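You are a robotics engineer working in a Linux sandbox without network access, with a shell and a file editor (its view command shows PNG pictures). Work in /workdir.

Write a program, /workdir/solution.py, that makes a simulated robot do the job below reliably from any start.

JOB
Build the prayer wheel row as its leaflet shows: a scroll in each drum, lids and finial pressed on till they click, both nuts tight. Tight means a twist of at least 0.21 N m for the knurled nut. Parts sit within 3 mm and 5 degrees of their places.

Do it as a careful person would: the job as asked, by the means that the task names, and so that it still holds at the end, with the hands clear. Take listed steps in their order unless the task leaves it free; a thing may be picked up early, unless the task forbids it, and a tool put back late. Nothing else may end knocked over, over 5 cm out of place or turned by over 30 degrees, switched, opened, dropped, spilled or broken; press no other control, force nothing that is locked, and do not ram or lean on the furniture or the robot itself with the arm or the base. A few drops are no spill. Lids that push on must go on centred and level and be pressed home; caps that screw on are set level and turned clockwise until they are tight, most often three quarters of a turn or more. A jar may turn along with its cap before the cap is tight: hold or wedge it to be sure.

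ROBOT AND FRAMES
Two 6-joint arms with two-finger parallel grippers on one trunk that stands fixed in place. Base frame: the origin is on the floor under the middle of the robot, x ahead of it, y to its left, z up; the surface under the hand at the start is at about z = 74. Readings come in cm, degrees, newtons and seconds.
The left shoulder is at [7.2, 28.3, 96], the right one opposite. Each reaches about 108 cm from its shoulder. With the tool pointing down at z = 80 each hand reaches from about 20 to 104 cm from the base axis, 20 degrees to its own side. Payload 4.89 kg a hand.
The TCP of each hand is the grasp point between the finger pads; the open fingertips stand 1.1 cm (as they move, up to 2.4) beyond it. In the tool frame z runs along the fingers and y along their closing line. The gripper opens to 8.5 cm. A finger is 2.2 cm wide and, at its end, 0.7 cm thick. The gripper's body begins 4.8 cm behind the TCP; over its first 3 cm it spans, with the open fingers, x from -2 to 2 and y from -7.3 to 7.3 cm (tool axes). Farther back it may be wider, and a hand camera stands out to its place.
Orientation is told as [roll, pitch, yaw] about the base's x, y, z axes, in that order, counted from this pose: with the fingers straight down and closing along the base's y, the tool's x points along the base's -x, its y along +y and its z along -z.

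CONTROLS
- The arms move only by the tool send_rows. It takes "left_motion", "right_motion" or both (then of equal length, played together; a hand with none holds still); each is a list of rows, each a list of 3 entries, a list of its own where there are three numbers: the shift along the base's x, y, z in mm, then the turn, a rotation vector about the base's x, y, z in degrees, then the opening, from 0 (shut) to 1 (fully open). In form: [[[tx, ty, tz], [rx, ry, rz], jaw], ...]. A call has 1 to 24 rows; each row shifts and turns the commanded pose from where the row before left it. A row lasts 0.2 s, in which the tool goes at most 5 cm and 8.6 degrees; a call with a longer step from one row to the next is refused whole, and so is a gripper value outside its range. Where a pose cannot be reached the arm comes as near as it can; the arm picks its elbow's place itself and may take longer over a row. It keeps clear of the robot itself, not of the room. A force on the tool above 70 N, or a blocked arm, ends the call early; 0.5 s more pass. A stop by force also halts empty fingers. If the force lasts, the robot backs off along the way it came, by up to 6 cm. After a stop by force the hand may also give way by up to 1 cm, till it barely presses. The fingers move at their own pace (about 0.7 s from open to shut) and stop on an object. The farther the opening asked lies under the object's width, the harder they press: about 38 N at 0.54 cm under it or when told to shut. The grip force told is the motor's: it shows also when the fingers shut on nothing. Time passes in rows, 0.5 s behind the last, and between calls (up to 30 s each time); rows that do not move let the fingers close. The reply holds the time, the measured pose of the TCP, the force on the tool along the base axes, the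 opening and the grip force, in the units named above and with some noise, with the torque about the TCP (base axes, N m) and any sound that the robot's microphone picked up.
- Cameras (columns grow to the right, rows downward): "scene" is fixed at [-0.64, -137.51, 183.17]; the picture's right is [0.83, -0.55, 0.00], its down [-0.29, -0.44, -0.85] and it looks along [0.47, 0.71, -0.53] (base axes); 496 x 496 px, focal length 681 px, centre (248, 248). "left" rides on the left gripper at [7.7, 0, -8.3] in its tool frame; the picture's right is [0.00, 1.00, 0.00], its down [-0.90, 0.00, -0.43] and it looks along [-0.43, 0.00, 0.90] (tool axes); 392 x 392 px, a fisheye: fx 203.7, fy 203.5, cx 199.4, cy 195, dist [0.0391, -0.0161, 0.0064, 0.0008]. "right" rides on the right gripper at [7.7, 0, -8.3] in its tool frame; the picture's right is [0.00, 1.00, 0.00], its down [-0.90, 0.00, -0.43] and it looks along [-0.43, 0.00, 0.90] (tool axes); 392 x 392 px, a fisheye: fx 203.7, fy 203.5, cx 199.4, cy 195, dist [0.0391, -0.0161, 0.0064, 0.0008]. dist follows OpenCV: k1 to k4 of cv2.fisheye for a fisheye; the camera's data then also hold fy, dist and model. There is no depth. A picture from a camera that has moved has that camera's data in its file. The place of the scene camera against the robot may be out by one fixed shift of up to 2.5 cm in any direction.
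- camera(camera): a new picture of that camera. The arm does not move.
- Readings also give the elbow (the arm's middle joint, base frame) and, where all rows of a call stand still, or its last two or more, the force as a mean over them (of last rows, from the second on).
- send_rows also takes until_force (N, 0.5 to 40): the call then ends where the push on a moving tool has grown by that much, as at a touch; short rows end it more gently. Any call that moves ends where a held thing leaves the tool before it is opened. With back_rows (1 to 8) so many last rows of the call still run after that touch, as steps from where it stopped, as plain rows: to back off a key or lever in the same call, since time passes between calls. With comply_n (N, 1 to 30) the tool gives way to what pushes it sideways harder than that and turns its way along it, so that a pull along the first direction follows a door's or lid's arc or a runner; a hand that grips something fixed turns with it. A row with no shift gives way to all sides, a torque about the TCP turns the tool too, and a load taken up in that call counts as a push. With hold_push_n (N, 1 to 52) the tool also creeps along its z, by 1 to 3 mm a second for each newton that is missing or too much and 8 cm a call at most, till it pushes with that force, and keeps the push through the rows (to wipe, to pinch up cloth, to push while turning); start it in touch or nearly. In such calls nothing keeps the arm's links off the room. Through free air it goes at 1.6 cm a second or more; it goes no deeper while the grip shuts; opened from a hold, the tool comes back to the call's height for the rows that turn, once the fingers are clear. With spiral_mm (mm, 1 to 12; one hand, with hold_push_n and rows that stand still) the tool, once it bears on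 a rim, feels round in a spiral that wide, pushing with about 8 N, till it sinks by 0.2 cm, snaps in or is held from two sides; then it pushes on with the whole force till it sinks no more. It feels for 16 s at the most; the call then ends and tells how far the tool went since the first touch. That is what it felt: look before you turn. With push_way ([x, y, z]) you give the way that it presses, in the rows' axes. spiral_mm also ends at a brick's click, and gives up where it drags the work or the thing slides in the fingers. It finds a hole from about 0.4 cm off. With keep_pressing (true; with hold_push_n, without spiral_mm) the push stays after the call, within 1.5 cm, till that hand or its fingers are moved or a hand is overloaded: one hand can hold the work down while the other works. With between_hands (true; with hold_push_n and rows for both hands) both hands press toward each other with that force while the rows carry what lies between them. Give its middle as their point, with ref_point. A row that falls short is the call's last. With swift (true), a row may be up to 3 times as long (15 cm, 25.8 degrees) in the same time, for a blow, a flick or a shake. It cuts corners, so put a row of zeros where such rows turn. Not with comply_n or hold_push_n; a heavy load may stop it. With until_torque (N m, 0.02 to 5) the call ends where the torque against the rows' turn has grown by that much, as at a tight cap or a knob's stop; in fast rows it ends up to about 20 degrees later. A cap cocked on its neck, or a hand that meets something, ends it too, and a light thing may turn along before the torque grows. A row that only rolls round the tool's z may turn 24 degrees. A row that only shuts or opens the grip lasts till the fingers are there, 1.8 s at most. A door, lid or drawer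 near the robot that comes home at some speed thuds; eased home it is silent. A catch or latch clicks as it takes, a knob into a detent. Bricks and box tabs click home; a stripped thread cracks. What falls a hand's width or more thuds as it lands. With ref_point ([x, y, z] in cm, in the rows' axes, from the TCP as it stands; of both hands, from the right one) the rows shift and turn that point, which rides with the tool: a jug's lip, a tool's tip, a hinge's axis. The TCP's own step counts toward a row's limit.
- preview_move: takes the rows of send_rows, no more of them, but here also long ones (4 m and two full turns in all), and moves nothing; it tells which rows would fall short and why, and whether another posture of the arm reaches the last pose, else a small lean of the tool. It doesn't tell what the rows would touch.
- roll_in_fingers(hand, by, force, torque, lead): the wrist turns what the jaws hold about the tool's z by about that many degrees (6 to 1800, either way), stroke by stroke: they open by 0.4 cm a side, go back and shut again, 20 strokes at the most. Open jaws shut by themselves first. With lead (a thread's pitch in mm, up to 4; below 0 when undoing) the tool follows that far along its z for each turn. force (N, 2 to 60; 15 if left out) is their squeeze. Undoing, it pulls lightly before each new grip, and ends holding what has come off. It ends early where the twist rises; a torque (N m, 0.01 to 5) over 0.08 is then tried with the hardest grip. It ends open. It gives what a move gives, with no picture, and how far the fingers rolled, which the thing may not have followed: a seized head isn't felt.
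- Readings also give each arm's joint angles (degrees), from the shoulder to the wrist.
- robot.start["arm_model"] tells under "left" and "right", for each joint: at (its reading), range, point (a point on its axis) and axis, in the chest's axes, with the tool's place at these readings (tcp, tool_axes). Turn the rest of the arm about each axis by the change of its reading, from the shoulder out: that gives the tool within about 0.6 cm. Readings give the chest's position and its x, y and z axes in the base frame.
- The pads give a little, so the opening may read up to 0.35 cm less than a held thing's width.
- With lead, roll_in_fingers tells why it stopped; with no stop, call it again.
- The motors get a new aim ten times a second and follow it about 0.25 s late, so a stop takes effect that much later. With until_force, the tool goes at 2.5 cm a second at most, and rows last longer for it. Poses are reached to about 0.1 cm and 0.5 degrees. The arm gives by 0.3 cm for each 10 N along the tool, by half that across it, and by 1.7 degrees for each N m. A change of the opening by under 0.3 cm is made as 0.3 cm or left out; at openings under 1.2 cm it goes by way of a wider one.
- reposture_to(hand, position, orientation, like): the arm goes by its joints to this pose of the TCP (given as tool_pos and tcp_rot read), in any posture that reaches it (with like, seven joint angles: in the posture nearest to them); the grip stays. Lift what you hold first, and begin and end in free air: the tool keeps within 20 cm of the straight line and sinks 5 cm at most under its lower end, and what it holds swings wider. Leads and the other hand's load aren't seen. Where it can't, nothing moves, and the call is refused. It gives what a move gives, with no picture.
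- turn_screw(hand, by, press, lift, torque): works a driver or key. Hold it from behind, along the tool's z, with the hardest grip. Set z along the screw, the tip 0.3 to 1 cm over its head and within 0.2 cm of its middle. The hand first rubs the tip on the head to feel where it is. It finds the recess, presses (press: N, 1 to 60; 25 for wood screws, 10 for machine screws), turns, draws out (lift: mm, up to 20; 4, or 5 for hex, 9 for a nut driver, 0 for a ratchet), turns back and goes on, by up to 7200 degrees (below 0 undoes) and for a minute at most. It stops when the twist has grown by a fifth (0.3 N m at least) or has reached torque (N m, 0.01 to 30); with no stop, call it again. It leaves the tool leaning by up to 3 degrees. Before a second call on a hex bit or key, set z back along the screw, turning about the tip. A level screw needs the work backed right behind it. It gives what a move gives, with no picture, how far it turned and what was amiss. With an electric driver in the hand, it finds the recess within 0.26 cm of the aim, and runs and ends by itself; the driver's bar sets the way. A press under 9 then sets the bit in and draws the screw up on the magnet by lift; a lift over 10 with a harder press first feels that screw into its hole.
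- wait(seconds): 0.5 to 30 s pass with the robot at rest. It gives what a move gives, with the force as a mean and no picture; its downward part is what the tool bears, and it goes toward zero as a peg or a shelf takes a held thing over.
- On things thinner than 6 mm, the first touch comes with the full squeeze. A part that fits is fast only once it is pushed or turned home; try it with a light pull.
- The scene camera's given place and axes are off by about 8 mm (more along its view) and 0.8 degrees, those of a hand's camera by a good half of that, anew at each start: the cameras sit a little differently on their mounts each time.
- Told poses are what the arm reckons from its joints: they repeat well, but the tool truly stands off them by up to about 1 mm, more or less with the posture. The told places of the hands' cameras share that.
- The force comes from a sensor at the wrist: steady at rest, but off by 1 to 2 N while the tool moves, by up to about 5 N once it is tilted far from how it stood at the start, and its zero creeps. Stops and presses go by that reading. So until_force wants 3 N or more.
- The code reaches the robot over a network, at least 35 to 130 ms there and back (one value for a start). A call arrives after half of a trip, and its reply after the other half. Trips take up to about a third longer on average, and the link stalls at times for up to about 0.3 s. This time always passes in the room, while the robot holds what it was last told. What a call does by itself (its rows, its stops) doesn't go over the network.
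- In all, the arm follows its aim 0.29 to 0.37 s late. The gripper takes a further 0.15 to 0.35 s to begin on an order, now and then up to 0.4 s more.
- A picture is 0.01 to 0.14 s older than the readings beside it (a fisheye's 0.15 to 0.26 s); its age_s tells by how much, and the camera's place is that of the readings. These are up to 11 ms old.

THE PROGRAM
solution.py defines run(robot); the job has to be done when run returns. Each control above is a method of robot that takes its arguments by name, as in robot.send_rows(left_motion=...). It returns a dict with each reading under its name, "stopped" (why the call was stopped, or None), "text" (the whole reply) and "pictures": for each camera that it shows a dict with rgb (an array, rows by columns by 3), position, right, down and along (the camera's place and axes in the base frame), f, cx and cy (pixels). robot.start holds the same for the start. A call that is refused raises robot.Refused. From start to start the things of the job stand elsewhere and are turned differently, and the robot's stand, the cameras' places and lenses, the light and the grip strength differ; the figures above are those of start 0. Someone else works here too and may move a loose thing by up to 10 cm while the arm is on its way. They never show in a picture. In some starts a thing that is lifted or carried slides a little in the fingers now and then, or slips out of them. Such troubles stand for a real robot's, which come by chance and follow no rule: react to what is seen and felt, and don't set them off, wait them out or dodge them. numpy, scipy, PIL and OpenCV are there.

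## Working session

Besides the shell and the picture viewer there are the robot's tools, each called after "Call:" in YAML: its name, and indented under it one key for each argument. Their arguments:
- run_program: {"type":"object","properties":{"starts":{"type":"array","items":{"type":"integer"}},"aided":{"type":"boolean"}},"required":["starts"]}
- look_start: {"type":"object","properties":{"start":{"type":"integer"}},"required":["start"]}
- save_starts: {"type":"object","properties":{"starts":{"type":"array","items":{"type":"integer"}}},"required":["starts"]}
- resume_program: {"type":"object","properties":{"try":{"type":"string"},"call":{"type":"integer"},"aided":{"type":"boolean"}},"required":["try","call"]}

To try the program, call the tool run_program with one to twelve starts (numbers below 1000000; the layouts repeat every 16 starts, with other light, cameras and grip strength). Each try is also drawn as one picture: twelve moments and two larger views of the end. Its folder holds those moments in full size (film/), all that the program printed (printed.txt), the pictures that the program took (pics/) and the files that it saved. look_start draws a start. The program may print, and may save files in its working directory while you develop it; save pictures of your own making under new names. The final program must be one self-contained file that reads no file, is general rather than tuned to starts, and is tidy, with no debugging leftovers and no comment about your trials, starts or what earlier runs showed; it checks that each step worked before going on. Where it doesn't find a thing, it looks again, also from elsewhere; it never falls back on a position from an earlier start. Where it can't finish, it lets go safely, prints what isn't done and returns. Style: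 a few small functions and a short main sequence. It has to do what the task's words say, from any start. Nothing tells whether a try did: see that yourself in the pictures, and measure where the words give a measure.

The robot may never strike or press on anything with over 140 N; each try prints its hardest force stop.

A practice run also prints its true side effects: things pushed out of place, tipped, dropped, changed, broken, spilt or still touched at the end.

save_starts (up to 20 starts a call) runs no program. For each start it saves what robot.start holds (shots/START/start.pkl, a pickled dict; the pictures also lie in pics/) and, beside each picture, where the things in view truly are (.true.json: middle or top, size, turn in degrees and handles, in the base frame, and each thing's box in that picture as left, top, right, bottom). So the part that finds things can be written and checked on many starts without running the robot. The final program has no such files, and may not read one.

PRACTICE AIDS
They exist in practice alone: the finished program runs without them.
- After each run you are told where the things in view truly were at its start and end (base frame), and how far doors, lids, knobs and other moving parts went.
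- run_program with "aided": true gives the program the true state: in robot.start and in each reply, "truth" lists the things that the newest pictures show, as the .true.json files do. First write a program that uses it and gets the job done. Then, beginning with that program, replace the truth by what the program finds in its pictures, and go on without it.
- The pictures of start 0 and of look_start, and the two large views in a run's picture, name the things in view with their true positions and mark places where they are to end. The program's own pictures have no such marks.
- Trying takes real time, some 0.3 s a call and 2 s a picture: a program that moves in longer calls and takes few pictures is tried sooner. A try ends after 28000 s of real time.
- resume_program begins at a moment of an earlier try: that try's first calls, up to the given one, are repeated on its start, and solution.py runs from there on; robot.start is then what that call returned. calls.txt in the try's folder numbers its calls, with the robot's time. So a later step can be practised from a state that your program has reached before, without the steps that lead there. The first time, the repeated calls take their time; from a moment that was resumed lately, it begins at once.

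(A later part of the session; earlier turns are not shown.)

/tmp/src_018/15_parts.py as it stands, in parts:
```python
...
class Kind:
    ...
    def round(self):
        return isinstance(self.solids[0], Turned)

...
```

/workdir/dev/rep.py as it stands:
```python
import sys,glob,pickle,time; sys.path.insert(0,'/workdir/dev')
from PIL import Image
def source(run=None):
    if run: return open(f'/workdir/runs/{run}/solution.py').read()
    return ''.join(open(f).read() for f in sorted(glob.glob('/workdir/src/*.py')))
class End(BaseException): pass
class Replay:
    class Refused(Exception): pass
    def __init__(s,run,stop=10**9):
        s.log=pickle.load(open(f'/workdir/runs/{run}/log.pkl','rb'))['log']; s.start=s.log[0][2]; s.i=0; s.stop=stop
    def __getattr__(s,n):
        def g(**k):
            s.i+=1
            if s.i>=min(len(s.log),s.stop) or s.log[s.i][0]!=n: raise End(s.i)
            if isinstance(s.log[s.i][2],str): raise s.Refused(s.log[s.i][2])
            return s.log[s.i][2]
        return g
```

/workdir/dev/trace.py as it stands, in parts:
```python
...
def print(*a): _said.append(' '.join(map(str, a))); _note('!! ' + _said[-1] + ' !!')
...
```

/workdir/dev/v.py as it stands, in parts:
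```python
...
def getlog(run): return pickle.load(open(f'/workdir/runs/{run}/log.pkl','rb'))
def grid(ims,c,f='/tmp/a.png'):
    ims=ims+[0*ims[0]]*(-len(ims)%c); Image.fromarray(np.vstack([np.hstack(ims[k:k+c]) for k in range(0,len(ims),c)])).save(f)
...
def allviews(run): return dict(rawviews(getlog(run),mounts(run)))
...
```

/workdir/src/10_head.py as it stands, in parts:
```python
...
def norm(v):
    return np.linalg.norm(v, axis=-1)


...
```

Call:
run_program:
  starts: [32,35,37,42]
  aided: true

```text
start 32: the program ran to its end; ended at 4178 s after 1468 calls; force stops 0; side effects: none; picture: runs/020_start32/film.png
truly, at the start (base frame, cm): bearing collar middle [83.1, 22.3, 74.6], turned 90.0 degrees; copper drum middle [67.7, 10.0, 76.6], turned -173.0 degrees; prayer scroll middle [70.1, 0.2, 75.9], turned 171.0 degrees; bearing collar middle [57.3, 16.8, 74.6], turned 70.0 degrees; copper drum middle [56.5, 32.0, 76.6], turned -101.0 degrees; prayer scroll middle [87.9, 32.5, 75.9], turned -80.0 degrees; bearing collar middle [75.1, -15.4, 74.6], turned -49.0 degrees; copper drum middle [80.8, 37.0, 76.6], turned 82.0 degrees; prayer scroll middle [91.0, 41.5, 75.9], turned 57.0 degrees; turned post middle [111.9, -32.3, 78.5], turned 88.0 degrees; turned post middle [92.8, -19.1, 78.5], turned -159.0 degrees; top beam middle [55.1, -8.7, 75.1], turned 125.0 degrees; ridged roof middle [87.8, -37.3, 76.2], turned -76.0 degrees; drum lid middle [93.9, -11.9, 75.4], turned 76.0 degrees; drum lid middle [97.6, 30.1, 75.4], turned -1.0 degrees; drum lid middle [101.9, 21.8, 75.4], turned -168.0 degrees
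truly, at the end (base frame, cm): copper drum middle [82.9, 5.0, 80.2], turned 156.0 degrees; copper drum middle [83.0, -9.0, 80.2], turned 85.0 degrees; copper drum middle [82.8, -1.9, 80.2], turned 34.0 degrees; prayer scroll middle [82.8, -1.9, 80.1], turned 27.0 degrees; turned post middle [82.8, -14.7, 80.9], turned 128.0 degrees; turned post middle [82.9, 10.8, 80.9], turned -83.0 degrees; top beam middle [83.0, -2.0, 86.5], turned -90.0 degrees; ridged roof middle [82.9, -2.1, 89.0], turned 90.0 degrees; drum lid middle [83.0, -9.0, 83.6], turned -92.0 degrees; drum lid middle [61.1, 3.9, 75.6], turned -147.0 degrees; drum lid middle [82.9, 5.0, 83.6], turned -178.0 degrees; knurled nut middle [82.9, 10.9, 88.0], turned 1.0 degrees; knurled nut middle [82.9, -14.7, 88.0], turned -5.0 degrees; roof finial middle [82.9, -2.1, 92.2], turned 159.0 degrees
solution.py:1439: RuntimeWarning: invalid value encountered in arccos
  def _lean(p): return f'{np.degrees(np.arccos(-p[2, 2])):.0f}' + ('u' if p[2, 0] < -.05 else '')
11 mishaps; ['Not done: 1 x lid not put on; a finial may not be home.'] end t=4177.7 calls=1469 cpu=353 mem=395

start 35: the program ran to its end; ended at 3345 s after 1289 calls; force stops 0; side effects: none; picture: runs/020_start35/film.png
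truly, at the start (base frame, cm): bearing collar middle [67.2, -7.8, 74.6], turned 152.0 degrees; copper drum middle [63.1, 21.0, 76.6], turned -73.0 degrees; prayer scroll middle [93.5, 7.1, 75.9], turned -44.0 degrees; bearing collar middle [66.9, -17.0, 74.6], turned 152.0 degrees; copper drum middle [92.2, 17.0, 76.6], turned -155.0 degrees; prayer scroll middle [93.3, 27.5, 75.9], turned 14.0 degrees; bearing collar middle [65.6, -25.4, 74.6], turned 13.0 degrees; copper drum middle [91.9, 44.2, 76.6], turned 95.0 degrees; prayer scroll middle [65.1, 34.5, 75.9], turned 147.0 degrees; turned post middle [59.6, -30.5, 78.5], turned -151.0 degrees; turned post middle [65.4, -30.3, 78.5], turned -175.0 degrees; top beam middle [100.3, -30.7, 75.1], turned -87.0 degrees; ridged roof middle [87.6, -30.0, 76.2], turned -86.0 degrees; drum lid middle [80.9, 37.4, 75.4], turned -176.0 degrees; drum lid middle [68.9, 1.0, 75.4], turned -135.0 degrees; drum lid middle [78.1, 22.3, 75.4], turned 72.0 degrees
truly, at the end (base frame, cm): copper drum middle [82.9, 5.0, 80.2], turned -104.0 degrees; copper drum middle [83.0, -9.0, 80.2], turned 175.0 degrees; copper drum middle [83.0, -2.0, 80.2], turned 44.0 degrees; prayer scroll middle [83.0, -9.0, 80.1], turned 145.0 degrees; turned post middle [82.9, -14.9, 80.9], turned -120.0 degrees; turned post middle [82.9, 10.8, 80.9], turned 156.0 degrees; top beam middle [82.9, -2.0, 86.5], turned 90.0 degrees; ridged roof middle [82.9, -2.0, 89.0], turned 90.0 degrees; drum lid middle [82.9, 5.0, 83.6], turned 174.0 degrees; drum lid middle [65.6, -2.4, 75.6], turned 168.0 degrees; drum lid middle [83.0, -2.0, 83.6], turned 47.0 degrees; knurled nut middle [82.9, -14.8, 88.0], turned -83.0 degrees; knurled nut middle [88.8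, -12.3, 75.3], turned -98.0 degrees; roof finial middle [82.9, -2.0, 92.2], turned -178.0 degrees
solution.py:1439: RuntimeWarning: invalid value encountered in arccos
  def _lean(p): return f'{np.degrees(np.arccos(-p[2, 2])):.0f}' + ('u' if p[2, 0] < -.05 else '')
25 mishaps; ['Not done: 1 x lid not put on; 1 x nut not put on; a finial may not be home.'] end t=3344.7 calls=1290 cpu=297 mem=369

start 37: the program ran to its end; ended at 4371 s after 1616 calls; force stops 0; side effects: pw lid2 on the floor; picture: runs/020_start37/film.png
truly, at the start (base frame, cm): bearing collar middle [72.4, 30.0, 74.6], turned 60.0 degrees; copper drum middle [68.7, 42.9, 76.6], turned -9.0 degrees; prayer scroll middle [94.0, 24.4, 75.9], turned -118.0 degrees; bearing collar middle [74.4, -5.9, 74.6], turned -2.0 degrees; copper drum middle [53.9, 29.0, 76.6], turned -21.0 degrees; prayer scroll middle [71.4, 7.7, 75.9], turned 78.0 degrees; bearing collar middle [66.1, 22.2, 74.6], turned 152.0 degrees; copper drum middle [58.4, 20.1, 76.6], turned -19.0 degrees; prayer scroll middle [89.8, 50.0, 75.9], turned -77.0 degrees; turned post middle [69.4, 1.7, 78.5], turned -176.0 degrees; turned post middle [94.9, 9.3, 78.5], turned -110.0 degrees; top beam middle [62.9, -16.3, 75.1], turned -88.0 degrees; ridged roof middle [82.3, -26.5, 76.2], turned 124.0 degrees; drum lid middle [84.8, 27.3, 75.4], turned 91.0 degrees; drum lid middle [72.3, 59.8, 75.4], turned -41.0 degrees; drum lid middle [98.2, 43.5, 75.4], turned 89.0 degrees
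truly, at the end (base frame, cm): copper drum middle [82.9, 8.0, 80.2], turned -49.0 degrees; copper drum middle [82.9, 1.0, 80.2], turned -24.0 degrees; copper drum middle [82.9, 14.9, 80.2], turned -101.0 degrees; turned post middle [82.8, 20.8, 80.9], turned 97.0 degrees; turned post middle [82.9, -4.8, 80.9], turned -109.0 degrees; top beam middle [82.9, 8.0, 86.5], turned -90.0 degrees; ridged roof middle [82.8, 8.1, 89.0], turned -90.0 degrees; drum lid middle [82.9, 8.0, 83.6], turned -108.0 degrees; drum lid middle [82.9, 14.9, 83.6], turned 57.0 degrees; knurled nut middle [82.9, -4.9, 88.0], turned -162.0 degrees; knurled nut middle [82.9, 20.7, 88.0], turned -131.0 degrees; roof finial middle [82.8, 8.1, 92.1], turned 104.0 degrees
solution.py:1439: RuntimeWarning: invalid value encountered in arccos
  def _lean(p): return f'{np.degrees(np.arccos(-p[2, 2])):.0f}' + ('u' if p[2, 0] < -.05 else '')
17 mishaps; ['Not done: 1 x lid not put on.'] end t=4371.2 calls=1617 cpu=301 mem=500

start 42: the program ran to its end; ended at 3817 s after 1352 calls; force stops 0; side effects: none; picture: runs/020_start42/film.png
truly, at the start (base frame, cm): bearing collar middle [90.7, -10.1, 74.6], turned -91.0 degrees; copper drum middle [60.3, 5.5, 76.6], turned -177.0 degrees; prayer scroll middle [61.3, -6.5, 75.9], turned -24.0 degrees; bearing collar middle [71.7, 10.2, 74.6], turned -162.0 degrees; copper drum middle [96.9, 16.0, 76.6], turned 19.0 degrees; prayer scroll middle [87.2, 8.4, 75.9], turned 146.0 degrees; bearing collar middle [93.3, 8.5, 74.6], turned -116.0 degrees; copper drum middle [75.3, 38.5, 76.6], turned 98.0 degrees; prayer scroll middle [77.6, 16.2, 75.9], turned 30.0 degrees; turned post middle [92.1, -66.0, 78.5], turned 161.0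 degrees; turned post middle [95.5, -44.6, 78.5], turned 75.0 degrees; top beam middle [62.8, -37.9, 75.1], turned -66.0 degrees; ridged roof middle [78.1, -41.3, 76.2], turned -90.0 degrees; drum lid middle [91.2, 37.3, 75.4], turned 92.0 degrees; drum lid middle [69.5, 20.0, 75.4], turned -23.0 degrees; drum lid middle [99.6, 32.7, 75.4], turned -143.0 degrees
truly, at the end (base frame, cm): copper drum middle [75.0, -17.2, 76.5], turned -58.0 degrees; prayer scroll middle [83.1, -18.9, 79.5], turned 16.0 degrees; copper drum middle [83.1, -11.9, 80.2], turned -26.0 degrees; copper drum middle [83.1, -5.0, 80.2], turned 27.0 degrees; turned post middle [83.1, 0.9, 80.9], turned -173.0 degrees; turned post middle [83.1, -24.8, 80.9], turned 146.0 degrees; top beam middle [83.1, -11.9, 86.5], turned 90.0 degrees; ridged roof middle [83.2, -11.9, 89.0], turned 90.0 degrees; drum lid middle [83.1, -5.0, 83.6], turned 42.0 degrees; drum lid middle [83.1, -18.9, 82.2], turned 61.0 degrees; drum lid middle [83.1, -11.9, 83.6], turned 168.0 degrees; knurled nut middle [83.1, -24.8, 88.0], turned 13.0 degrees; knurled nut middle [83.1, 0.8, 88.0], turned -112.0 degrees; roof finial middle [83.2, -11.9, 92.1], turned -48.0 degrees
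solution.py:1439: RuntimeWarning: invalid value encountered in arccos
  def _lean(p): return f'{np.degrees(np.arccos(-p[2, 2])):.0f}' + ('u' if p[2, 0] < -.05 else '')
22 mishaps; ['Not done: 1 x drum not put on; a lid may not be home.'] end t=3816.7 calls=1353 cpu=310 mem=375
```

```bash
cd /workdir/runs && cat 020_start32/trace.txt; echo; cat 020_start35/trace.txt
```

```text
SURVEY stock 19/19 base (83.00,-2.15) 90.0 
#51 collar/0 l lean0 (57,17)->7.0 look(.06,-.01) g2.75 p(-.02,.00)s42 <thud> !! Mishap: FUMBLE. !! INSPECT(58,17)=collar/0(70.3,16.1) true/0(70.4,16.1) 
#75 collar/0 l lean0 (83,22)->7.0 look(.03,.06) g2.81 p(.01,.04)s42 <thud> !! Mishap: FUMBLE. !! INSPECT(84,22)=collar/180(92.5,23.2) true/180(92.6,23.2) 
#96 collar/0 r lean0 (70,16)->-7.0 look(.13,-.07) g2.59 p(-.05,-.10)s34 b(.02,.04)s32 v6.20 seat77 
#116 collar/0 r lean8u (75,-16)->0 look(.01,.04) g2.81 p(-.03,-.08)s46 b(.02,-.00)s35 v6.22 seat84 
#133 collar/180 l lean44u (93,23)->lean46(57,14) look(.02,.06) g2.81 p(-.04,-.05)s24 T1.44 INSPECT(55,13)=collar/90(54.6,13.5) true/90(54.7,13.5) 
#158 collar/90 l lean44u (55,14)->lean46(56,14) look(-.09,-.01) g2.59 p(-.00,.06)s36 T1.05 INSPECT(55,13)=collar/0(55.0,13.1) true/0(55.1,13.1) 
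#180 collar/0 l lean0 (55,13)->7.0 look(.01,.01) g2.81 p(-.13,-.02)s41 b(-.12,.12)s29 v6.13 seat82 
#198 drum/0 l lean0 (56,32)->7.0 look(.00,-.06) g5.00 p(-.04,-.01)s29 <thud> !! Mishap: FUMBLE. !! INSPECT(56,32)=drum/90(50.4,30.6) true/90(50.6,30.6) 
#217 drum/0 l leannan (68,10)->7.0 look(-.01,.06) g4.97 p(-.03,-.01)s29 b(-.02,-.00)s27 T3.58 seat68 
#235 drum/0 l lean0 (81,37)->0 look(-.05,.04) g4.97 p(-.02,.06)s28 b(.01,.01)s31 T3.68 seat64 
#252 drum/90 r lean44 (50,31)->lean46u(57,7) look(.10,-.17) g4.91 p(-.03,.11)s34 T0.05 INSPECT(58,7)=drum/0(58.1,6.9) true/0(58.1,7.0) 
#276 drum/0 r lean0 (58,7)->-7.0 look(.01,-.02) g4.88 p(-.01,-.11)s32 b(.07,-.15)s28 T3.59 seat66 
#293 scroll/0 r lean0 (70,0)->-7.0 look(.01,.04) g3.47 p(.01,-.10)s36 <thud> !! Mishap: FUMBLE. !! INSPECT(70,-0)=scroll/0(67.5,-1.6) true/0(67.5,-1.5) 
#313 scroll/0 r lean0 (67,-2)->-7.0 look(-.01,.00) g3.44 p(-.07,-.11)s41 b(.04,-.04)s29 v6.67 seat40 
#330 scroll/0 l lean0 (88,32)->7.0 look(-.04,.05) g3.67 p(-.04,.02)s36 b(-.11,.15)s26 v6.77 seat27 
#350 scroll/0 l lean0 (91,41)->0 look(.00,.06) g3.73 p(.00,.05)s37 b(-.01,.04)s32 v6.45 seat33 
#367 lid/0 l lean8u (98,30)->7.0 look(-.04,.06) g1.87 p(-.09,.04)s40 <thud> !! Mishap: FUMBLE. !! INSPECT(99,30)=lid/131(95.7,31.6) true/131(95.8,31.5)/0(101.9,21.8) 
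#387 lid/0 r lean8u (94,-12)->-7.0 look(.07,.08) g1.76 p(.00,-.12)s34 !! Mishap: FUMBLE. !! INSPECT(93,-12)=lid/131(101.0,-7.7) true/131(101.1,-7.5) 
#411 lid/0 l lean24u (102,22)->7.0 look(.03,.06) g1.73 p(-.10,-.00)s29 b(-.05,.01)s34 T11.39 SPIRAL(.14,-.03,.01) v8.32 g1.76 push20@86.37 push35@86.17 <snap> seat63 
#441 lid/131 l lean0 (96,32)->leannan(64,1) look(-.05,-.01) g5.00 p(-.03,.06)s22 T2.49 INSPECT(64,1)=lid/131(63.7,.9) true/131(63.8,.9) 
#463 lid/131 r lean24u (101,-8)->lean24u(62,13) look(.06,.00) g3.83 p(-.02,.01)s15 T2.56 INSPECT(61,13)=lid/131(61.2,12.6) true/131(61.1,12.8)/131(63.8,.9) 
#486 lid/131 l leannan (64,1)->lean0(64,-2) look(.02,.01) g5.00 p(-.03,.03)s41 T2.50 INSPECT(64,-2)=lid/131(64.0,-2.1) true/131(64.1,-2.0) 
#509 lid/131 l lean44u (61,13)->lean61(62,11) look(-.26,.16) g5.00 p(.00,.06)s29 T1.08 INSPECT(61,10)=lid/0(60.9,9.9) true/0(61.0,10.0)/131(64.1,-2.0) 
#532 lid/0 r lean0 (61,10)->-7.0 look(.10,-.08) g1.84 p(-.02,-.10)s40 b(.12,-.08)s32 T8.33 g1.84 push20@86.26 push35@86.13 <snap> seat69 
#560 lid/131 l lean0 (64,-2)->lean0(61,4) look(-.01,.04) g5.00 p(.01,.06)s36 T2.50 INSPECT(61,4)=lid/131(61.0,3.9) true/131(61.1,3.9) 
#584 lid/131 l leannan (61,4)->leannan(61,4) look(.03,.01) g5.00 p(-.01,.04)s40 T2.52 INSPECT(61,4)=lid/131(61.0,4.0) true/131(61.1,4.0) 
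#606 lid/131 l lean0 (61,4)->lean0(61,4) look(-.00,.02) g5.00 p(-.04,.05)s40 T2.50 INSPECT(61,4)=lid/131(61.1,4.0) true/131(61.1,3.9) 
#628 lid/131 l lean0 (61,4)->lean0(61,4) look(-.02,-.01) g5.00 p(.01,.05)s39 T2.53 INSPECT(61,4)=lid/131(61.0,3.9) true/131(61.1,3.9) 
#650 lid/131 l lean0 (61,4)->lean0(61,4) look(.00,.01) g5.00 p(-.03,.05)s43 T2.53 INSPECT(61,4)=lid/131(61.0,3.9) true/131(61.0,3.9) 
#672 lid/131 l lean0 (61,4)->lean0(61,4) look(.01,.03) g5.00 p(-.05,.05)s40 T2.52 INSPECT(61,4)=lid/131(61.0,3.9) true/131(61.1,4.0) 
#694 lid/131 l lean0 (61,4)->lean0(61,4) look(-.02,.03) g5.00 p(-.06,.05)s42 T2.49 INSPECT(61,4)=lid/131(61.0,4.0) true/131(61.1,4.0) 
#716 lid/131 l lean0 (61,4)->leannan(61,4) look(.02,.02) g5.00 p(-.04,.04)s39 T2.49 INSPECT(61,4)=lid/131(61.0,4.0) true/131(61.0,4.0) 
#738 lid/131 l lean0 (61,4)->lean0(61,4) look(.01,-.00) g5.00 p(-.04,.04)s41 T2.50 INSPECT(61,4)=lid/131(61.0,4.0) true/131(61.1,4.0) 
#760 lid/131 l lean0 (61,4)->lean0(61,4) look(-.04,-.00) g5.00 p(-.02,.04)s42 T2.51 INSPECT(61,4)=lid/131(61.1,3.9) true/131(61.1,3.9) 
#782 lid/131 l lean0 (61,4)->leannan(61,4) look(-.02,-.01) g5.00 p(-.04,.10)s40 T2.52 INSPECT(61,4)=lid/131(61.1,4.1) true/131(61.2,4.0) 
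#804 lid/131 l lean0 (61,4)->leannan(61,4) look(-.00,-.08) g5.00 p(-.06,.04)s41 T2.50 INSPECT(61,4)=lid/131(61.0,3.9) true/131(61.0,3.9) 
#826 lid/131 l lean0 (61,4)->lean0(61,4) look(-.02,.03) g5.00 p(-.00,.06)s38 T2.51 INSPECT(61,4)=lid/131(61.0,4.0) true/131(61.1,4.0) 
#848 lid/131 l lean0 (61,4)->lean0(61,4) look(.04,.02) g5.00 p(-.07,.02)s39 T2.50 INSPECT(61,4)=lid/131(61.1,3.9) true/131(61.1,4.0) 
#870 lid/131 l lean0 (61,4)->lean0(61,4) look(-.02,.01) g5.00 p(-.03,.04)s42 T2.51 INSPECT(61,4)=lid/131(61.0,3.9) true/131(61.0,4.0) 
#892 lid/131 l lean0 (61,4)->leannan(61,4) look(.01,.00) g5.00 p(-.12,.05)s40 T2.51 INSPECT(61,4)=lid/131(61.1,4.0) true/131(61.1,4.0) 
#914 lid/131 l lean0 (61,4)->lean0(61,4) look(-.03,-.01) g5.00 p(-.01,.05)s42 T2.53 INSPECT(61,4)=lid/131(61.1,3.9) true/131(61.2,4.0) 
#936 lid/131 l lean0 (61,4)->lean0(61,4) look(-.02,.02) g5.00 p(-.04,.07)s39 T2.51 INSPECT(61,4)=lid/131(61.0,4.0) true/131(61.1,4.0) 
#958 lid/131 l leannan (61,4)->leannan(61,4) look(-.01,.00) g5.00 p(-.02,.04)s41 T2.49 INSPECT(61,4)=lid/131(61.0,3.9) true/131(61.1,4.0) 
#980 lid/131 l lean0 (61,4)->lean0(61,4) look(-.00,.01) g5.00 p(-.03,.03)s39 T2.49 INSPECT(61,4)=lid/131(61.1,4.0) true/131(61.1,4.0) 
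#1002 lid/131 l lean0 (61,4)->lean0(61,4) look(-.03,-.01) g5.00 p(-.00,.05)s39 T2.50 INSPECT(61,4)=lid/131(61.1,4.0) true/131(61.2,4.0) 
#1024 lid/131 l lean0 (61,4)->leannan(61,4) look(-.02,-.00) g5.00 p(-.02,.04)s42 T2.51 !! SKIP too many mishaps with the lid !! 
#1038 post/0 r lean0 (93,-19)->-12.8 look(.04,.02) g2.48 p(-.06,-.09)s26 <thud> !! Mishap: FUMBLE. !! INSPECT(91,-20)=post/90(95.8,-11.5) true/90(95.8,-11.3) 
#1061 post/0 r lean44u (112,-32)->lean44u(60,3) look(.09,.07) g2.48 p(-.01,.01)s32 T3.95 INSPECT(61,4)=post/90(67.2,3.3)=lid/131(61.2,3.8) true/98(67.2,3.5) 
#1083 post/90 r lean8u (96,-11)->lean8u(58,16) look(.03,.08) g2.20 p(.02,-.06)s18 T1.30 INSPECT(58,16)=post/90(58.1,15.9) true/90(58.1,16.0) 
#1104 post/90 l lean0 (67,3)->lean0(67,-8) !! Mishap: the post is not where it was. !! INSPECT(67,3)=post/90(67.0,3.7) true/98(67.2,3.5) 
#1117 post/90 r lean44 (58,16)->lean46u(57,15) look(-.02,.02) g2.20 p(-.01,.09)s14 T-0.04 INSPECT(58,16)=post/0(58.1,15.8) true/0(58.1,15.9) 
#1141 post/0 l lean0 (58,16)->12.8 look(-.14,.13) g2.48 p(.02,.01)s29 b(-.15,.10)s30 T2.64 seat28 
#1161 post/90 l lean0 (67,4)->leannan(58,16) look(.54,-.28) g2.20 p(-.04,-.00)s9 v0.82 INSPECT(58,16)=post/90(58.2,15.7) true/90(58.3,15.7) 
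#1184 post/90 l lean44 (58,16)->lean46u(57,16) look(-.03,.00) g2.20 p(-.01,.12)s26 T0.15 INSPECT(58,16)=post/0(58.0,15.9) true/0(58.1,15.9) 
#1206 post/0 r lean0 (58,16)->-12.8 look(.11,-.14) g2.45 p(.11,-.07)s31 b(.13,-.08)s35 T2.41 seat32 
#1227 beam/0 r lean0 (55,-9)->0 look(.01,-.03) g2.81 p(-.01,-.02)s33 b(.02,-.01)s24 T13.73 SPIRAL(-.06,.05,-1.13) T11.39 seat59 
#1246 nut/0 r lean0 (76,-32)->-12.8 look(.07,-.04) g2.68 p(-.05,-.07)s24 !! Mishap: FUMBLE. !! INSPECT(76,-32)=nut/0(75.9,-32.5) true/0(75.8,-32.4) 
#1268 nut/0 r leannan (76,-32)->-12.8 look(.03,-.03) g2.68 p(-.08,-.09)s25 <thud> !! Mishap: FUMBLE. !! INSPECT(75,-33) SURVEY INSPECT(61,-31)=nut/131(60.9,-31.4) true/125(60.8,-31.2) 
#1320 nut/0 r lean24u (107,-49)->lean24u(58,-8) look(.12,.09) g2.92 p(-.07,-.10)s31 T-0.02 INSPECT(58,-8)=nut/0(57.8,-8.1) 
#1344 nut/0 r lean0 (58,-8)->-12.8 look(.04,-.00) g2.92 p(-.06,-.11)s27 b(.04,-.03)s32 T13.37 roll720 roll720 roll690[torque asked for] seat78 
#1363 nut/131 l lean60 (61,-31)->lean45u(57,-7) look(-.06,.17) g2.68 p(.00,.01)s17 T0.91 INSPECT(58,-8)=nut/0(57.6,-7.8) 
#1386 nut/0 l lean0 (58,-8)->12.8 look(.01,-.02) g2.68 p(-.04,-.01)s19 b(-.10,.07)s28 T13.39 roll720 roll720 roll720 roll61[torque asked for] seat74 
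#1407 roof/0 r lean0 (88,-37)->0 look(.04,-.04) g1.60 p(.07,.05)s24 b(.00,-.04)s22 T12.79 seat70 
#1427 finial/100 r lean28u (75,-44)->0 look(.08,-.00) g1.76 p(-.01,.00)s33 <thud> !! Mishap: FUMBLE. !! INSPECT(75,-44)=finial/100(84.0,-55.1) 
#1449 finial/100 r lean20 (84,-55)->0 look(.04,-.10) g1.76 p(-.02,-.05)s22 b(-.02,-.03)s20 T16.68 seat27 !! Not done: 1 x lid not put on; a finial may not be home. !! 
end t=4177.7 calls=1469 cpu=353 mem=395 

SURVEY stock 19/19 base (82.96,-2.01) 89.8 
#50 finial/100 l lean0 (74,15)->leannan(56,1) look(.01,.00) g1.75 p(-.03,.06)s20 T1.04 INSPECT(55,1)=finial/100(55.1,1.0) 
#74 collar/0 r lean0 (67,-17)->-7.0 look(-.02,.04) g2.80 p(.01,.06)s42 <thud> !! Mishap: FUMBLE. !! INSPECT(67,-17)=collar/180(65.5,-15.8) 
#98 collar/0 r lean0 (67,-8)->-7.0 look(-.04,.05) g2.80 p(-.02,.10)s40 <thud> !! Mishap: FUMBLE. !! INSPECT(68,-7)=collar/0(77.0,-7.5) 
#120 collar/0 r lean0 (66,-25)->-7.0 look(.00,.01) g2.80 p(-.01,-.03)s40 b(.01,.04)s33 v6.22 seat79 
#138 collar/0 r lean8u (77,-8)->0 look(.01,.04) g2.60 p(-.07,.05)s38 b(-.02,.01)s35 v6.20 seat85 
#155 collar/180 l lean44u (65,-16)->lean46(63,-10) look(.06,-.04) g2.60 p(-.03,-.00)s33 T1.33 INSPECT(61,-11)=collar/90(61.1,-11.0) true/90(61.1,-11.0) 
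#179 collar/90 l lean44u (61,-11)->lean46(60,-12) look(-.01,-.01) g2.60 p(.03,.03)s28 T1.06 INSPECT(61,-11)=collar/0(61.0,-11.1) true/0(61.0,-11.1) 
#200 collar/0 l lean0 (61,-11)->7.0 look(.07,-.03) g2.60 p(.03,.07)s38 b(.06,-.06)s32 v6.24 seat84 
#217 drum/0 l lean0 (63,21)->7.0 look(-.04,.03) g5.05 p(-.01,.04)s30 <thud> !! Mishap: FUMBLE. !! INSPECT(63,21)=drum/0(63.2,21.1) true/0(63.2,21.1) 
#238 drum/0 l lean0 (63,21)->7.0 look(.04,.01) g5.05 p(-.01,.03)s31 b(.02,.02)s33 T3.60 seat71 
#256 drum/0 l lean0 (92,44)->0 look(-.03,.10) g5.05 p(-.06,.03)s35 b(.03,-.01)s36 T3.60 seat68 
#273 drum/0 l lean8u (92,17)->-7.0 look(-.03,.08) g5.05 p(-.02,.03)s23 b(.06,.01)s36 T3.61 seat67 
#290 scroll/0 l lean0 (65,34)->7.0 look(-.03,.05) g3.73 p(-.02,.03)s39 <thud> !! Mishap: FUMBLE. !! INSPECT(67,35)=scroll/90(68.6,31.4) true/90(68.5,31.4) 
#312 scroll/0 l lean0 (93,27)->7.0 look(.02,.05) g3.65 p(.00,.05)s42 b(-.05,.02)s30 v6.70 seat38 
#330 scroll/0 l lean8 (93,7)->0 look(.07,.01) g3.73 p(-.03,-.06)s37 <LEFT> !! Mishap: the left arm was stopped on its way. !! INSPECT(93,7)=scroll/0(92.8,6.3) true/0(92.7,6.3)/0(83.1,5.0) 
#348 scroll/0 l lean8 (93,6)->0 look(-.02,.01) g3.73 p(.01,-.08)s35 b(.01,-.05)s43 v6.75 seat34 
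#365 scroll/90 l lean44 (69,31)->lean46u(60,-10) look(-.06,.05) g3.48 p(-.03,-.04)s34 T0.07 INSPECT(61,-11)=scroll/0(61.2,-11.0) true/180(61.2,-11.0) 
#386 scroll/0 r lean0 (61,-11)->-7.0 look(-.14,.03) g3.55 p(-.02,.07)s38 b(-.15,.09)s29 v6.68 seat58 
#406 lid/0 r lean0 (69,1)->-7.0 look(-.05,.04) g1.75 p(.01,.09)s42 !! Mishap: FUMBLE. !! INSPECT(68,1)=lid/180(64.4,-8.0) 
#427 lid/0 l lean0 (81,37)->7.0 look(-.02,.05) g1.85 p(-.02,.04)s42 <thud> !! Mishap: FUMBLE. !! INSPECT(81,37)=lid/0(81.5,37.6) 
#451 lid/0 l lean0 (82,38)->7.0 look(.03,.02) g1.85 p(-.00,-.01)s40 b(.10,-.02)s30 T10.40 SPIRAL(.25,-.06,.01) T8.32 g1.85 push20@86.42 <snap> seat60 
#477 lid/0 l lean0 (78,22)->0 look(.03,.04) g1.85 p(-.01,.04)s43 <LEFT> !! Mishap: the left arm was stopped on its way. !! INSPECT(78,22)=lid/0(77.9,21.9) 
#495 lid/0 l lean0 (78,22)->0 look(.01,-.02) g1.75 p(-.05,.05)s44 b(.10,-.02)s37 v8.30 g1.73 push20@86.41 <snap> seat61 
#520 lid/180 l lean24 (64,-8)->lean25u(68,4) look(.16,-.01) g5.40 p(-.05,.04)s34 T2.71 INSPECT(67,4)=lid/131(67.6,3.6) true/131(67.5,3.6) 
#542 lid/131 l lean0 (68,4)->leannan(67,1) look(-.01,.01) g5.00 p(.00,-.01)s31 T2.52 INSPECT(67,1)=lid/131(67.0,1.1) true/131(67.0,1.0) 
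#564 lid/131 l lean0 (67,1)->lean0(67,1) look(-.01,-.03) g5.00 p(.01,-.03)s32 T2.48 INSPECT(67,1)=lid/131(67.0,1.1) true/131(67.0,1.1) 
#586 lid/131 l lean0 (67,1)->leannan(67,1) look(-.01,-.01) g5.00 p(-.01,-.03)s30 T2.50 INSPECT(67,1)=lid/131(67.1,1.0) true/131(67.0,1.1) 
#608 lid/131 l lean0 (67,1)->leannan(67,1) look(-.04,.01) g5.00 p(-.03,-.01)s31 T2.54 INSPECT(67,1)=lid/131(67.1,.9) true/131(67.0,.9) 
#630 lid/131 l lean0 (67,1)->leannan(67,1) look(-.01,-.00) g5.00 p(-.02,-.06)s32 T2.49 INSPECT(67,1)=lid/131(67.0,1.0) true/131(67.0,1.0) 
#652 lid/131 l lean0 (67,1)->leannan(67,1) look(-.01,-.00) g5.00 p(-.04,-.02)s28 T2.51 INSPECT(67,1)=lid/131(66.9,1.0) true/131(66.8,1.0) 
#674 lid/131 l lean0 (67,1)->leannan(67,1) look(-.01,.01) g5.00 p(-.01,-.01)s29 T2.53 INSPECT(67,1)=lid/131(67.0,1.0) true/131(67.0,1.0) 
#696 lid/131 l lean0 (67,1)->lean0(67,1) look(-.00,.03) g5.00 p(-.02,-.02)s31 T2.55 INSPECT(67,1)=lid/131(67.1,1.0) true/131(67.0,1.0) 
#718 lid/131 l lean0 (67,1)->lean0(67,1) look(-.01,.03) g5.00 p(-.03,-.03)s30 T2.51 INSPECT(67,1)=lid/131(67.0,.9) true/131(67.0,1.0) 
#740 lid/131 l lean0 (67,1)->leannan(67,1) look(.01,.04) g5.00 p(-.06,-.00)s30 T2.49 INSPECT(67,1)=lid/131(67.1,1.0) true/131(67.0,1.0) 
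#762 lid/131 l lean0 (67,1)->lean0(67,1) look(-.03,-.01) g5.00 p(-.03,-.01)s30 T2.51 INSPECT(67,1)=lid/131(67.1,1.1) true/131(67.0,1.1) 
#784 lid/131 l lean0 (67,1)->leannan(67,1) look(.01,.04) g5.00 p(-.06,-.01)s32 T2.49 INSPECT(67,1)=lid/131(67.0,1.0) true/131(66.9,1.1) 
#806 lid/131 l leannan (67,1)->leannan(67,1) look(-.00,.05) g5.00 p(-.05,-.02)s29 T2.50 INSPECT(67,1)=lid/131(67.0,1.1) true/131(66.9,1.0) 
#828 lid/131 l lean0 (67,1)->lean0(67,1) look(-.01,.02) g5.00 p(-.01,-.01)s30 T2.51 INSPECT(67,1)=lid/131(66.9,1.0) true/131(66.9,1.0) 
#850 lid/131 l lean0 (67,1)->lean0(67,1) look(-.00,.01) g5.00 p(-.06,-.01)s30 <LEFT> !! Mishap: the left arm was stopped on its way. !! !! Mishap: the lid is not in the fingers. !! INSPECT(67,1)=lid/131(64.1,1.8) true/131(64.0,1.8) 
#871 lid/131 l lean0 (64,2)->lean0(67,1) look(-.05,-.01) g5.00 p(-.00,.01)s30 T2.51 INSPECT(67,1)=lid/131(67.2,.9) true/131(67.1,1.0) 
#894 lid/131 l leannan (67,1)->leannan(67,1) look(.00,.05) g5.00 p(-.04,-.04)s31 <LEFT> !! Mishap: the left arm was stopped on its way. !! !! Mishap: the lid is not in the fingers. !! INSPECT(67,1)=lid/131(63.3,-2.4) true/131(63.2,-2.5) 
#915 lid/131 l lean44u (63,-2)->lean61(68,2) look(-.01,.00) g5.00 p(.07,.01)s34 <LEFT> !! Mishap: the left arm was stopped on its way. !! !! Mishap: the lid is not in the fingers. !! !! SKIP too many mishaps with the lid !! 
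#928 post/0 r lean0 (60,-30)->-12.8 look(.01,.02) g2.55 p(-.02,.06)s28 <thud> !! Mishap: FUMBLE. !! INSPECT(58,-30)=post/0(57.6,-30.8) true/0(57.7,-30.9)/0(65.4,-30.3) 
#949 post/0 r lean0 (58,-31)->-12.8 look(-.01,.03) g2.65 p(-.04,.01)s26 b(-.09,.04)s30 T2.36 seat34 
#968 post/0 l lean8u (65,-30)->12.8 look(.13,-.01) g2.67 p(-.03,-.01)s25 b(.01,-.00)s35 T3.45 SPIRAL(-.40,-.06,-.07) T2.32 seat29 
#990 beam/0 r lean10 (100,-31)->0 look(.03,.02) g2.92 p(.01,.03)s35 b(-.13,.00)s27 T11.48 seat62 
#1010 nut/0 r lean0 (73,-19)->-12.8 look(.02,.01) g2.92 p(-.03,.03)s23 <thud> !! Mishap: FUMBLE. !! INSPECT(74,-19)=nut/131(74.2,-19.6) 
#1030 nut/0 r lean0 (91,-10)->-12.8 look(-.10,.00) g2.88 p(-.06,.02)s21 !! Mishap: FUMBLE. !! INSPECT(89,-11)=nut/131(88.8,-12.4) 
#1051 nut/131 r lean0 (74,-20)->lean0(68,1) look(-.06,-.01) g2.67 p(-.00,.06)s21 T2.64 INSPECT(67,1)=nut/131(67.0,.9)=lid/131(65.6,-2.4) 
#1072 nut/131 l lean28 (67,1)->lean28(59,-11) look(.06,.02) g3.12 p(.00,-.03)s14 T1.81 INSPECT(58,-11)=nut/131(58.0,-11.0) 
#1095 nut/131 l lean60 (58,-11)->lean45u(57,-10) look(-.04,-.07) g2.73 p(.00,.00)s18 <thud> <LEFT> !! Mishap: the left arm was stopped on its way. !! INSPECT(58,-11) SURVEY INSPECT(70,20)=nut/131(70.3,19.6) 
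#1138 nut/131 r lean60 (70,20)->lean45u(57,-11) look(-.06,.07) g2.73 p(.01,-.01)s17 T0.91 INSPECT(58,-11)=nut/0(57.4,-10.8) 
#1161 nut/0 r lean0 (57,-11)->-12.8 look(.03,.03) g2.88 p(-.08,.04)s27 b(-.03,.08)s29 T13.71 SPIRAL(-.05,-.11,-.03) T13.34 roll720 roll720 roll720 roll19[torque asked for] seat80 !! Mishap: no nut can be reached. !! !! Mishap: no nut can be reached. !! !! Mishap: no nut can be reached. !! !! Mishap: no nut can be reached. !! !! Mishap: no nut can be reached. !! !! SKIP too many mishaps with the nut !! 
#1183 roof/0 r lean0 (88,-30)->0 look(-.09,.05) g1.60 p(.03,-.03)s29 !! Mishap: the roof has slid in the fingers. !! T0.53 INSPECT(88,-30)=roof/0(87.5,-30.0) true/0(87.6,-30.0) 
#1209 roof/0 r lean0 (87,-30)->0 look(.00,-.02) g1.60 p(.02,-.02)s28 b(-.02,-.07)s18 T12.78 seat63 
#1227 finial/100 r lean28u (55,1)->0 look(-.11,.06) g1.75 p(-.02,.07)s31 <thud> !! Mishap: FUMBLE. !! INSPECT(55,1)=finial/100(62.5,-4.1) 
#1248 finial/100 r lean56 (62,-4)->lean56(54,2) look(.01,.07) g1.75 p(-.02,-.01)s20 T1.12 INSPECT(52,1)=finial/100(51.9,.9) 
#1271 finial/100 r lean28u (52,1)->0 look(-.03,.09) g1.75 p(.02,.05)s30 b(.03,.05)s40 T16.65 seat69 !! Not done: 1 x lid not put on; 1 x nut not put on; a finial may not be home. !! 
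end t=3344.7 calls=1290 cpu=297 mem=369 
```

```bash
cd /workdir/runs && cut -c1-260 020_start37/trace.txt | awk '!(/lid\/131 . lean(0|nan)/ && n++>1)' | sed 's/look([^)]*) //; s/ p([^)]*)s[0-9]*//; s/b([^)]*)s[0-9]* //'; echo; cut -c1-400 020_start42/trace.txt | sed 's/look([^)]*) //; s/ p([^)]*)s[0-9]*//; s/b([^)]*)s[0-9]* //'
```

```text
SURVEY stock 19/19 base (83.07,8.13) 90.1 
#51 finial/100 l lean0 (75,24)->lean0(56,7) g1.89 T1.05 INSPECT(55,7)=finial/100(55.2,6.7) 
#76 collar/0 l lean0 (73,30)->0 g2.73 <thud> !! Mishap: FUMBLE. !! INSPECT(71,30)=collar/90(68.6,17.7) true/90(68.5,17.9)/0(66.1,22.2) 
#98 collar/0 l lean0 (66,22)->0 g2.76 !! Mishap: FUMBLE. !! INSPECT(66,22)=collar/0(63.8,26.6) true/90(68.5,17.9)/0(63.7,26.7) 
#120 collar/0 l lean0 (64,27)->0 g2.61 v6.19 seat85 
#138 collar/0 l lean0 (75,-6)->7.0 g2.61 v6.25 seat79 
#155 collar/90 l lean0 (69,18)->leannan(52,-5) g2.61 T1.36 INSPECT(52,-5)=collar/90(52.2,-5.1) true/90(52.2,-5.0) 
#175 collar/90 l lean44u (52,-5)->lean46(53,-5) g2.61 T1.12 INSPECT(52,-5)=collar/0(52.1,-5.1) true/0(52.1,-5.0) 
#195 collar/0 l lean0 (52,-5)->-7.0 g2.76 v6.20 seat77 
#213 drum/0 l lean0 (54,29)->0 g5.01 <thud> !! Mishap: FUMBLE. !! INSPECT(54,29)=drum/90(59.6,26.4) true/90(59.5,26.6)/0(58.4,20.1) 
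#232 drum/0 l lean0 (69,43)->0 g4.95 T3.60 seat74 
#250 drum/0 l lean0 (59,20)->7.0 g5.04 T3.63 seat56 
#267 drum/90 l lean44 (60,26)->lean46u(51,-5) g4.89 T0.25 INSPECT(52,-5)=drum/0(52.2,-5.0) true/0(52.1,-4.9) 
#286 drum/0 l lean0 (52,-5)->-7.0 g4.89 T3.61 seat70 
#304 scroll/0 l lean0 (90,50)->0 g3.72 <thud> !! Mishap: FUMBLE. !! INSPECT(90,50)=scroll/0(90.0,49.8) true/0(90.0,49.9) 
#325 scroll/0 l lean0 (90,50)->0 g3.72 v6.69 seat21 
#342 scroll/0 l lean0 (71,8)->7.0 g3.63 v6.67 seat43 
#359 scroll/0 l lean0 (94,24)->-7.0 g3.72 v6.68 seat27 
#376 lid/0 l leannan (72,60)->7.0 g1.71 <thud, thud, thud, thud> !! Mishap: FUMBLE. !! INSPECT(74,61) SURVEY INSPECT(126,61) SURVEY 
#437 lid/0 l lean0 (85,27)->7.0 g1.83 <thud> !! Mishap: FUMBLE. !! INSPECT(84,28)=lid/180(84.5,28.4) true/180(84.4,28.5) SURVEY SURVEY 
#501 lid/0 l lean8u (98,43)->7.0 g1.83 T9.96 SPIRAL(.38,-.04,.01) T8.35 g1.83 push20@86.47 <snap> seat55 INSPECT(98,43) SURVEY SURVEY 
#576 lid/180 l lean24 (85,28)->lean25u(53,-5) g5.01 T2.55 INSPECT(52,-5)=lid/131(52.0,-5.3) true/131(51.9,-5.1) SURVEY SURVEY 
#638 lid/131 l lean44u (52,-5)->lean61(68,14) g5.01 T0.85 INSPECT(67,13)=lid/0(67.1,12.9) true/0(67.0,13.0) SURVEY INSPECT(126,61) SURVEY 
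#704 lid/0 l lean0 (67,13)->0 g1.89 T8.31 g1.83 push20@86.43 <snap> seat53 INSPECT(67,13) SURVEY SURVEY !! Mishap: no lid can be found. !! INSPECT(67,13) SURVEY INSPECT(125,-36) SURVEY !! Mishap: no lid can be found.
#1021 post/0 l lean0 (70,2)->12.8 g2.49 <thud> !! Mishap: FUMBLE. !! INSPECT(70,1) true/73(75.8,-.1) SURVEY INSPECT(76,0) true/73(75.8,-.1) SURVEY INSPECT(76,0) true/73(75.8,-.1) 
#1101 post/0 l lean16u (95,9)->-12.8 g2.55 T5.98 SPIRAL(.15,-.10,-.03) T2.35 seat71 INSPECT(95,9) SURVEY INSPECT(76,0) true/73(75.8,-.2)/0(82.9,-4.8) SURVEY INSPECT(76,0) true/73(75.8,-.2)/0(82.9,-4.8) !! Mishap: no 
#1222 post/90 r lean44 (76,-0)->lean46u(66,9) look(.00,.00)F g2.16 T0.03 <thud> INSPECT(67,10)=post/90(69.6,11.4) true/90(69.5,11.2) 
#1245 post/90 l lean44 (70,11)->lean46u(66,10) g2.19 T0.09 INSPECT(67,10)=post/0(67.2,9.9) true/0(67.1,10.1) 
#1270 post/0 l lean0 (67,10)->12.8 g2.49 T4.68 SPIRAL(-.18,-.08,-.03) T2.40 seat37 
#1290 beam/0 l lean0 (63,-16)->0 g2.79 T11.40 seat51 
#1306 nut/0 r lean0 (97,-31)->-12.8 g2.88 <thud> !! Mishap: FUMBLE. !! INSPECT(94,-32)=nut/131(89.6,-40.9) 
#1330 nut/0 r lean20u (103,-19)->lean20u(64,-2) g2.91 T-0.04 INSPECT(64,-2)=nut/0(64.0,-2.1) 
#1352 nut/0 l lean0 (64,-2)->12.8 g2.79 <thud> !! Mishap: FUMBLE. !! INSPECT(64,-2) SURVEY INSPECT(43,-4) INSPECT(127,-35) INSPECT(128,-37) SURVEY INSPECT(128,-53) INSPECT(53,11)=nut/131(53.5,7.1)=finial/100(52.2,10.9) 
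#1430 nut/131 r lean16 (90,-41)->lean25u(62,-2) g2.67 T1.47 INSPECT(61,-2)=nut/90(61.0,-1.9) 
#1454 nut/131 l lean44u (53,7)->lean61(65,11) g2.67 T0.89 INSPECT(64,10)=nut/0(64.6,10.7) 
#1480 nut/0 l lean0 (65,11)->12.8 g2.73 T13.40 roll720 roll720 roll720 roll0[torque asked for] seat74 
#1501 nut/90 l lean44u (61,-2)->lean46(62,2) g2.67 T0.82 INSPECT(61,1)=nut/0(61.0,.9) 
#1523 nut/0 r lean0 (61,1)->-12.8 g2.88 T13.91 SPIRAL(-.08,.38,-.53) T13.38 roll720 roll720 roll675[torque asked for] seat63 
#1547 roof/0 r lean16u (82,-26)->0 g1.59 T13.49 SPIRAL(-.06,.01,-.54) T12.81 seat45 
#1566 finial/100 r lean28u (52,11)->0 g1.77 <thud> !! Mishap: FUMBLE. !! INSPECT(52,10)=finial/100(48.5,3.3) 
#1586 finial/100 l lean28 (49,3)->0 g1.77 T17.11 SPIRAL(-.27,.16,-.50) T16.64 g0.00 push20@96.32 <snap> seat74 !! Not done: 1 x lid not put on. !! 
end t=4371.2 calls=1617 cpu=301 mem=500 

SURVEY stock 19/19 base (82.97,-11.87) 90.0 
#51 finial/100 r lean36u (86,-30)->lean36u(54,-2) g1.76 T1.05 INSPECT(52,-2)=finial/100(51.4,-2.3) 
#74 collar/0 r leannan (72,10)->0 g2.73 <thud> !! Mishap: FUMBLE. !! INSPECT(72,11)=collar/180(76.6,11.2) 
#96 collar/0 r lean0 (91,-10)->0 g2.61 !! Mishap: FUMBLE. !! INSPECT(89,-11)=collar/0(89.3,-10.9) 
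#118 collar/0 l lean8u (94,8)->7.0 g2.77 T12.12 SPIRAL(.01,-.07,-7.32) v4.81 seat79 
#138 collar/0 r leannan (89,-11)->0 g2.81 T7.79 SPIRAL(-.04,-.30,.00) v4.92 seat73 
#159 collar/180 l lean44u (77,11)->lean46(54,-14) g2.81 <LEFT> !! Mishap: the left arm was stopped on its way. !! INSPECT(77,11)=collar/180(76.8,11.2) true/180(76.6,11.2) 
#181 collar/180 l lean44u (77,11)->lean46(54,-14) g2.65 T1.41 INSPECT(52,-14)=collar/90(52.1,-13.9) true/90(52.0,-13.9) 
#201 collar/90 l lean44u (52,-14)->lean46(51,-15) g2.61 T1.02 INSPECT(52,-14)=collar/0(52.6,-13.4) true/0(52.4,-13.4) 
#221 collar/0 r lean0 (53,-13)->-7.0 g2.73 <thud> <LEFT> !! Mishap: the right arm was stopped on its way. !! INSPECT(75,-17)=collar/0(69.8,-16.2) true/0(82.8,-12.1)/0(69.8,-16.3) 
#243 collar/0 r lean0 (70,-16)->-7.0 g2.61 v6.17 seat74 
#260 drum/0 r lean0 (61,5)->0 g5.03 !! Mishap: FUMBLE. !! INSPECT(61,6)=drum/90(68.2,8.9) true/90(68.3,8.9) 
#282 drum/0 l lean8u (76,39)->7.0 g5.03 T3.66 seat52 
#302 drum/0 l lean16u (97,16)->0 !! Mishap: the drum is not where it was. !! INSPECT(97,16)=drum/0(94.5,21.9) true/0(94.4,21.9) 
#310 drum/0 l lean16u (95,22)->0 g4.99 <LEFT> !! Mishap: the left arm was stopped on its way. !! INSPECT(95,22)=drum/0(94.5,22.0) true/0(94.3,22.0)/0(99.6,32.7) 
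#328 drum/0 l lean16u (95,22)->0 g4.88 T12.08 SPIRAL(.16,-.21,-8.00) T3.61 seat54 
#346 drum/90 l lean44 (68,9)->lean46u(60,7) g5.03 T-0.18 INSPECT(61,7)=drum/180(60.9,7.0) true/180(60.8,7.0) 
#368 drum/180 l lean44 (61,7)->lean46u(62,7) look(.00,.00)F g4.91 T2.69 INSPECT(61,7)=drum/90(61.1,7.1) true/90(61.0,7.1) 
#391 drum/90 l lean44 (61,7)->lean46u(60,7) g4.88 <LEFT> !! Mishap: the left arm was stopped on its way. !! INSPECT(61,7) SURVEY INSPECT(75,-17) true/90(75.0,-17.2)/0(82.9,-12.0) INSPECT(68,-47) SURVEY INSPECT(75,-17) true/90(75.0,-17.2)/0(82.9,-12.0) !! Mishap: no drum can be found. !! INSPECT(61,7) SURVEY INSPECT(75,-17) true/90(75.0,-17.2)/0(82.9,-12.0) INSPECT(67,-
#711 scroll/0 r lean0 (61,-7)->-7.0 g3.71 <thud> !! Mishap: FUMBLE. !! INSPECT(60,-7)=scroll/0(58.9,-5.9) true/0(59.0,-6.0) 
#733 scroll/0 r lean0 (59,-6)->-7.0 g3.63 v6.43 seat72 
#750 scroll/0 l lean8u (78,16)->7.0 g3.71 v6.51 seat28 
#770 scroll/0 l lean16u (87,8)->0 g3.71 v6.76 seat21 
#787 lid/0 r leannan (70,20)->-7.0 g1.72 <thud> !! Mishap: FUMBLE. !! INSPECT(70,20)=lid/0(70.9,22.6) true/0(71.0,22.5) 
#810 lid/0 l lean8u (71,23)->7.0 g1.87 <thud> !! Mishap: FUMBLE. !! INSPECT(72,23)=lid/131(69.2,26.2) true/131(69.0,26.2) 
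#834 lid/0 l lean8u (91,37)->7.0 g1.83 T8.32 g1.76 push20@86.24 <snap> seat55 
#862 lid/0 l lean16u (100,33)->0 g1.83 T9.37 SPIRAL(.24,-.10,-.06) T8.30 g1.72 push20@86.36 <snap> seat50 
#894 lid/131 l lean44u (69,26)->lean61(65,2) g4.99 T0.96 INSPECT(64,1)=lid/0(64.2,1.0) true/0(64.1,1.0) 
#920 lid/0 r lean0 (64,1)->-7.0 g1.83 v8.00 g0.59 push20@86.49 push35@86.47 push50@86.46 g0.59 push20@86.25 push35@85.98 push50@85.98 seat57 
#959 post/0 r lean0 (92,-66)->-12.8 g2.65 !! Mishap: FUMBLE. !! INSPECT(91,-65)=post/90(93.3,-72.7) true/90(93.3,-72.9) 
#980 post/0 r lean0 (95,-44)->-12.8 g2.65 T2.36 seat38 
#999 post/90 r lean4u (93,-73)->lean4u(64,1) g2.18 <thud> <LEFT> T6.97 INSPECT(64,1)=post/90(66.1,-.2) true/90(66.2,-.4) 
#1021 post/90 l lean44 (66,-0)->lean46u(63,2) g2.18 T-0.01 INSPECT(64,1)=post/0(64.2,.9) true/0(64.1,.9) 
#1046 post/0 l lean0 (64,1)->12.8 g2.46 !! Mishap: the post has slid in the fingers. !! T0.75 INSPECT(64,1)=post/0(64.5,.8) true/0(64.4,.8) 
#1071 post/0 l lean0 (65,1)->12.8 g2.46 T2.42 seat18 
#1090 beam/0 r lean0 (63,-38)->0 g2.81 T11.37 seat57 
#1109 nut/0 r lean0 (75,-56)->-12.8 g2.89 <LEFT> !! Mishap: the right arm was stopped on its way. !! INSPECT(75,-56)=nut/0(75.1,-56.3) 
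#1127 nut/0 r lean0 (75,-56)->-12.8 g2.73 <thud> !! Mishap: FUMBLE. !! INSPECT(76,-56)=nut/131(75.0,-56.0) 
#1149 nut/0 r lean0 (93,-30)->-12.8 g2.89 !! Mishap: FUMBLE. !! INSPECT(94,-30)=nut/0(95.0,-29.8) true/0(95.0,-29.9) 
#1171 nut/0 r lean0 (95,-30)->-12.8 g2.73 T13.38 roll720 roll720 roll720 roll0[torque asked for] seat81 
#1191 nut/131 r lean44u (75,-56)->lean61(64,-1) g2.73 T0.86 INSPECT(64,1)=nut/0(64.2,.4) 
#1212 nut/0 l lean0 (64,0)->12.8 g2.85 T13.84 SPIRAL(-.02,-.21,-.51) T13.33 roll720 roll720 roll720 roll1[torque asked for] seat63 
#1237 roof/0 r lean0 (78,-41)->0 g1.60 <LEFT> !! Mishap: the right arm was stopped on its way. !! INSPECT(78,-41)=roof/0(78.2,-41.3) true/0(78.4,-41.4) 
#1258 roof/0 r lean0 (78,-41)->0 g1.60 T12.81 seat50 
#1276 finial/100 l lean28u (51,-2)->0 g1.76 !! Mishap: FUMBLE. !! INSPECT(52,-2)=finial/0(62.0,-2.6) 
#1298 finial/0 l lean56 (62,-3)->lean44u(60,1) g1.76 T1.73 INSPECT(61,1)=finial/100(61.4,.9) 
#1322 finial/100 l lean28u (61,1)->0 g1.76 T16.60 g0.00 push20@96.26 push35@96.19 <snap> seat60 !! Not done: 1 x drum not put on; a lid may not be home. !! 
end t=3816.7 calls=1353 cpu=310 mem=375 
```

```bash
cd /workdir/dev && cat > e1.py <<'E'
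from v import *
run='020_start42'; L=getlog(run); V=allviews(run)
ids=[i for i,v in V.items() if 400<i<500 and norm(v.eye-np.array([75,-17.2,76.5]))<30]
print(ids,[round(float(norm(V[i].eye-np.array([75,-17.2,76.5])))) for i in ids])
grid([V[i].rgb for i in ids[:6]],3)
E
python e1.py
```

```text
[409, 431, 434, 436, 439, 468, 471, 473, 480] [20, 22, 22, 28, 25, 22, 22, 28, 19]
```

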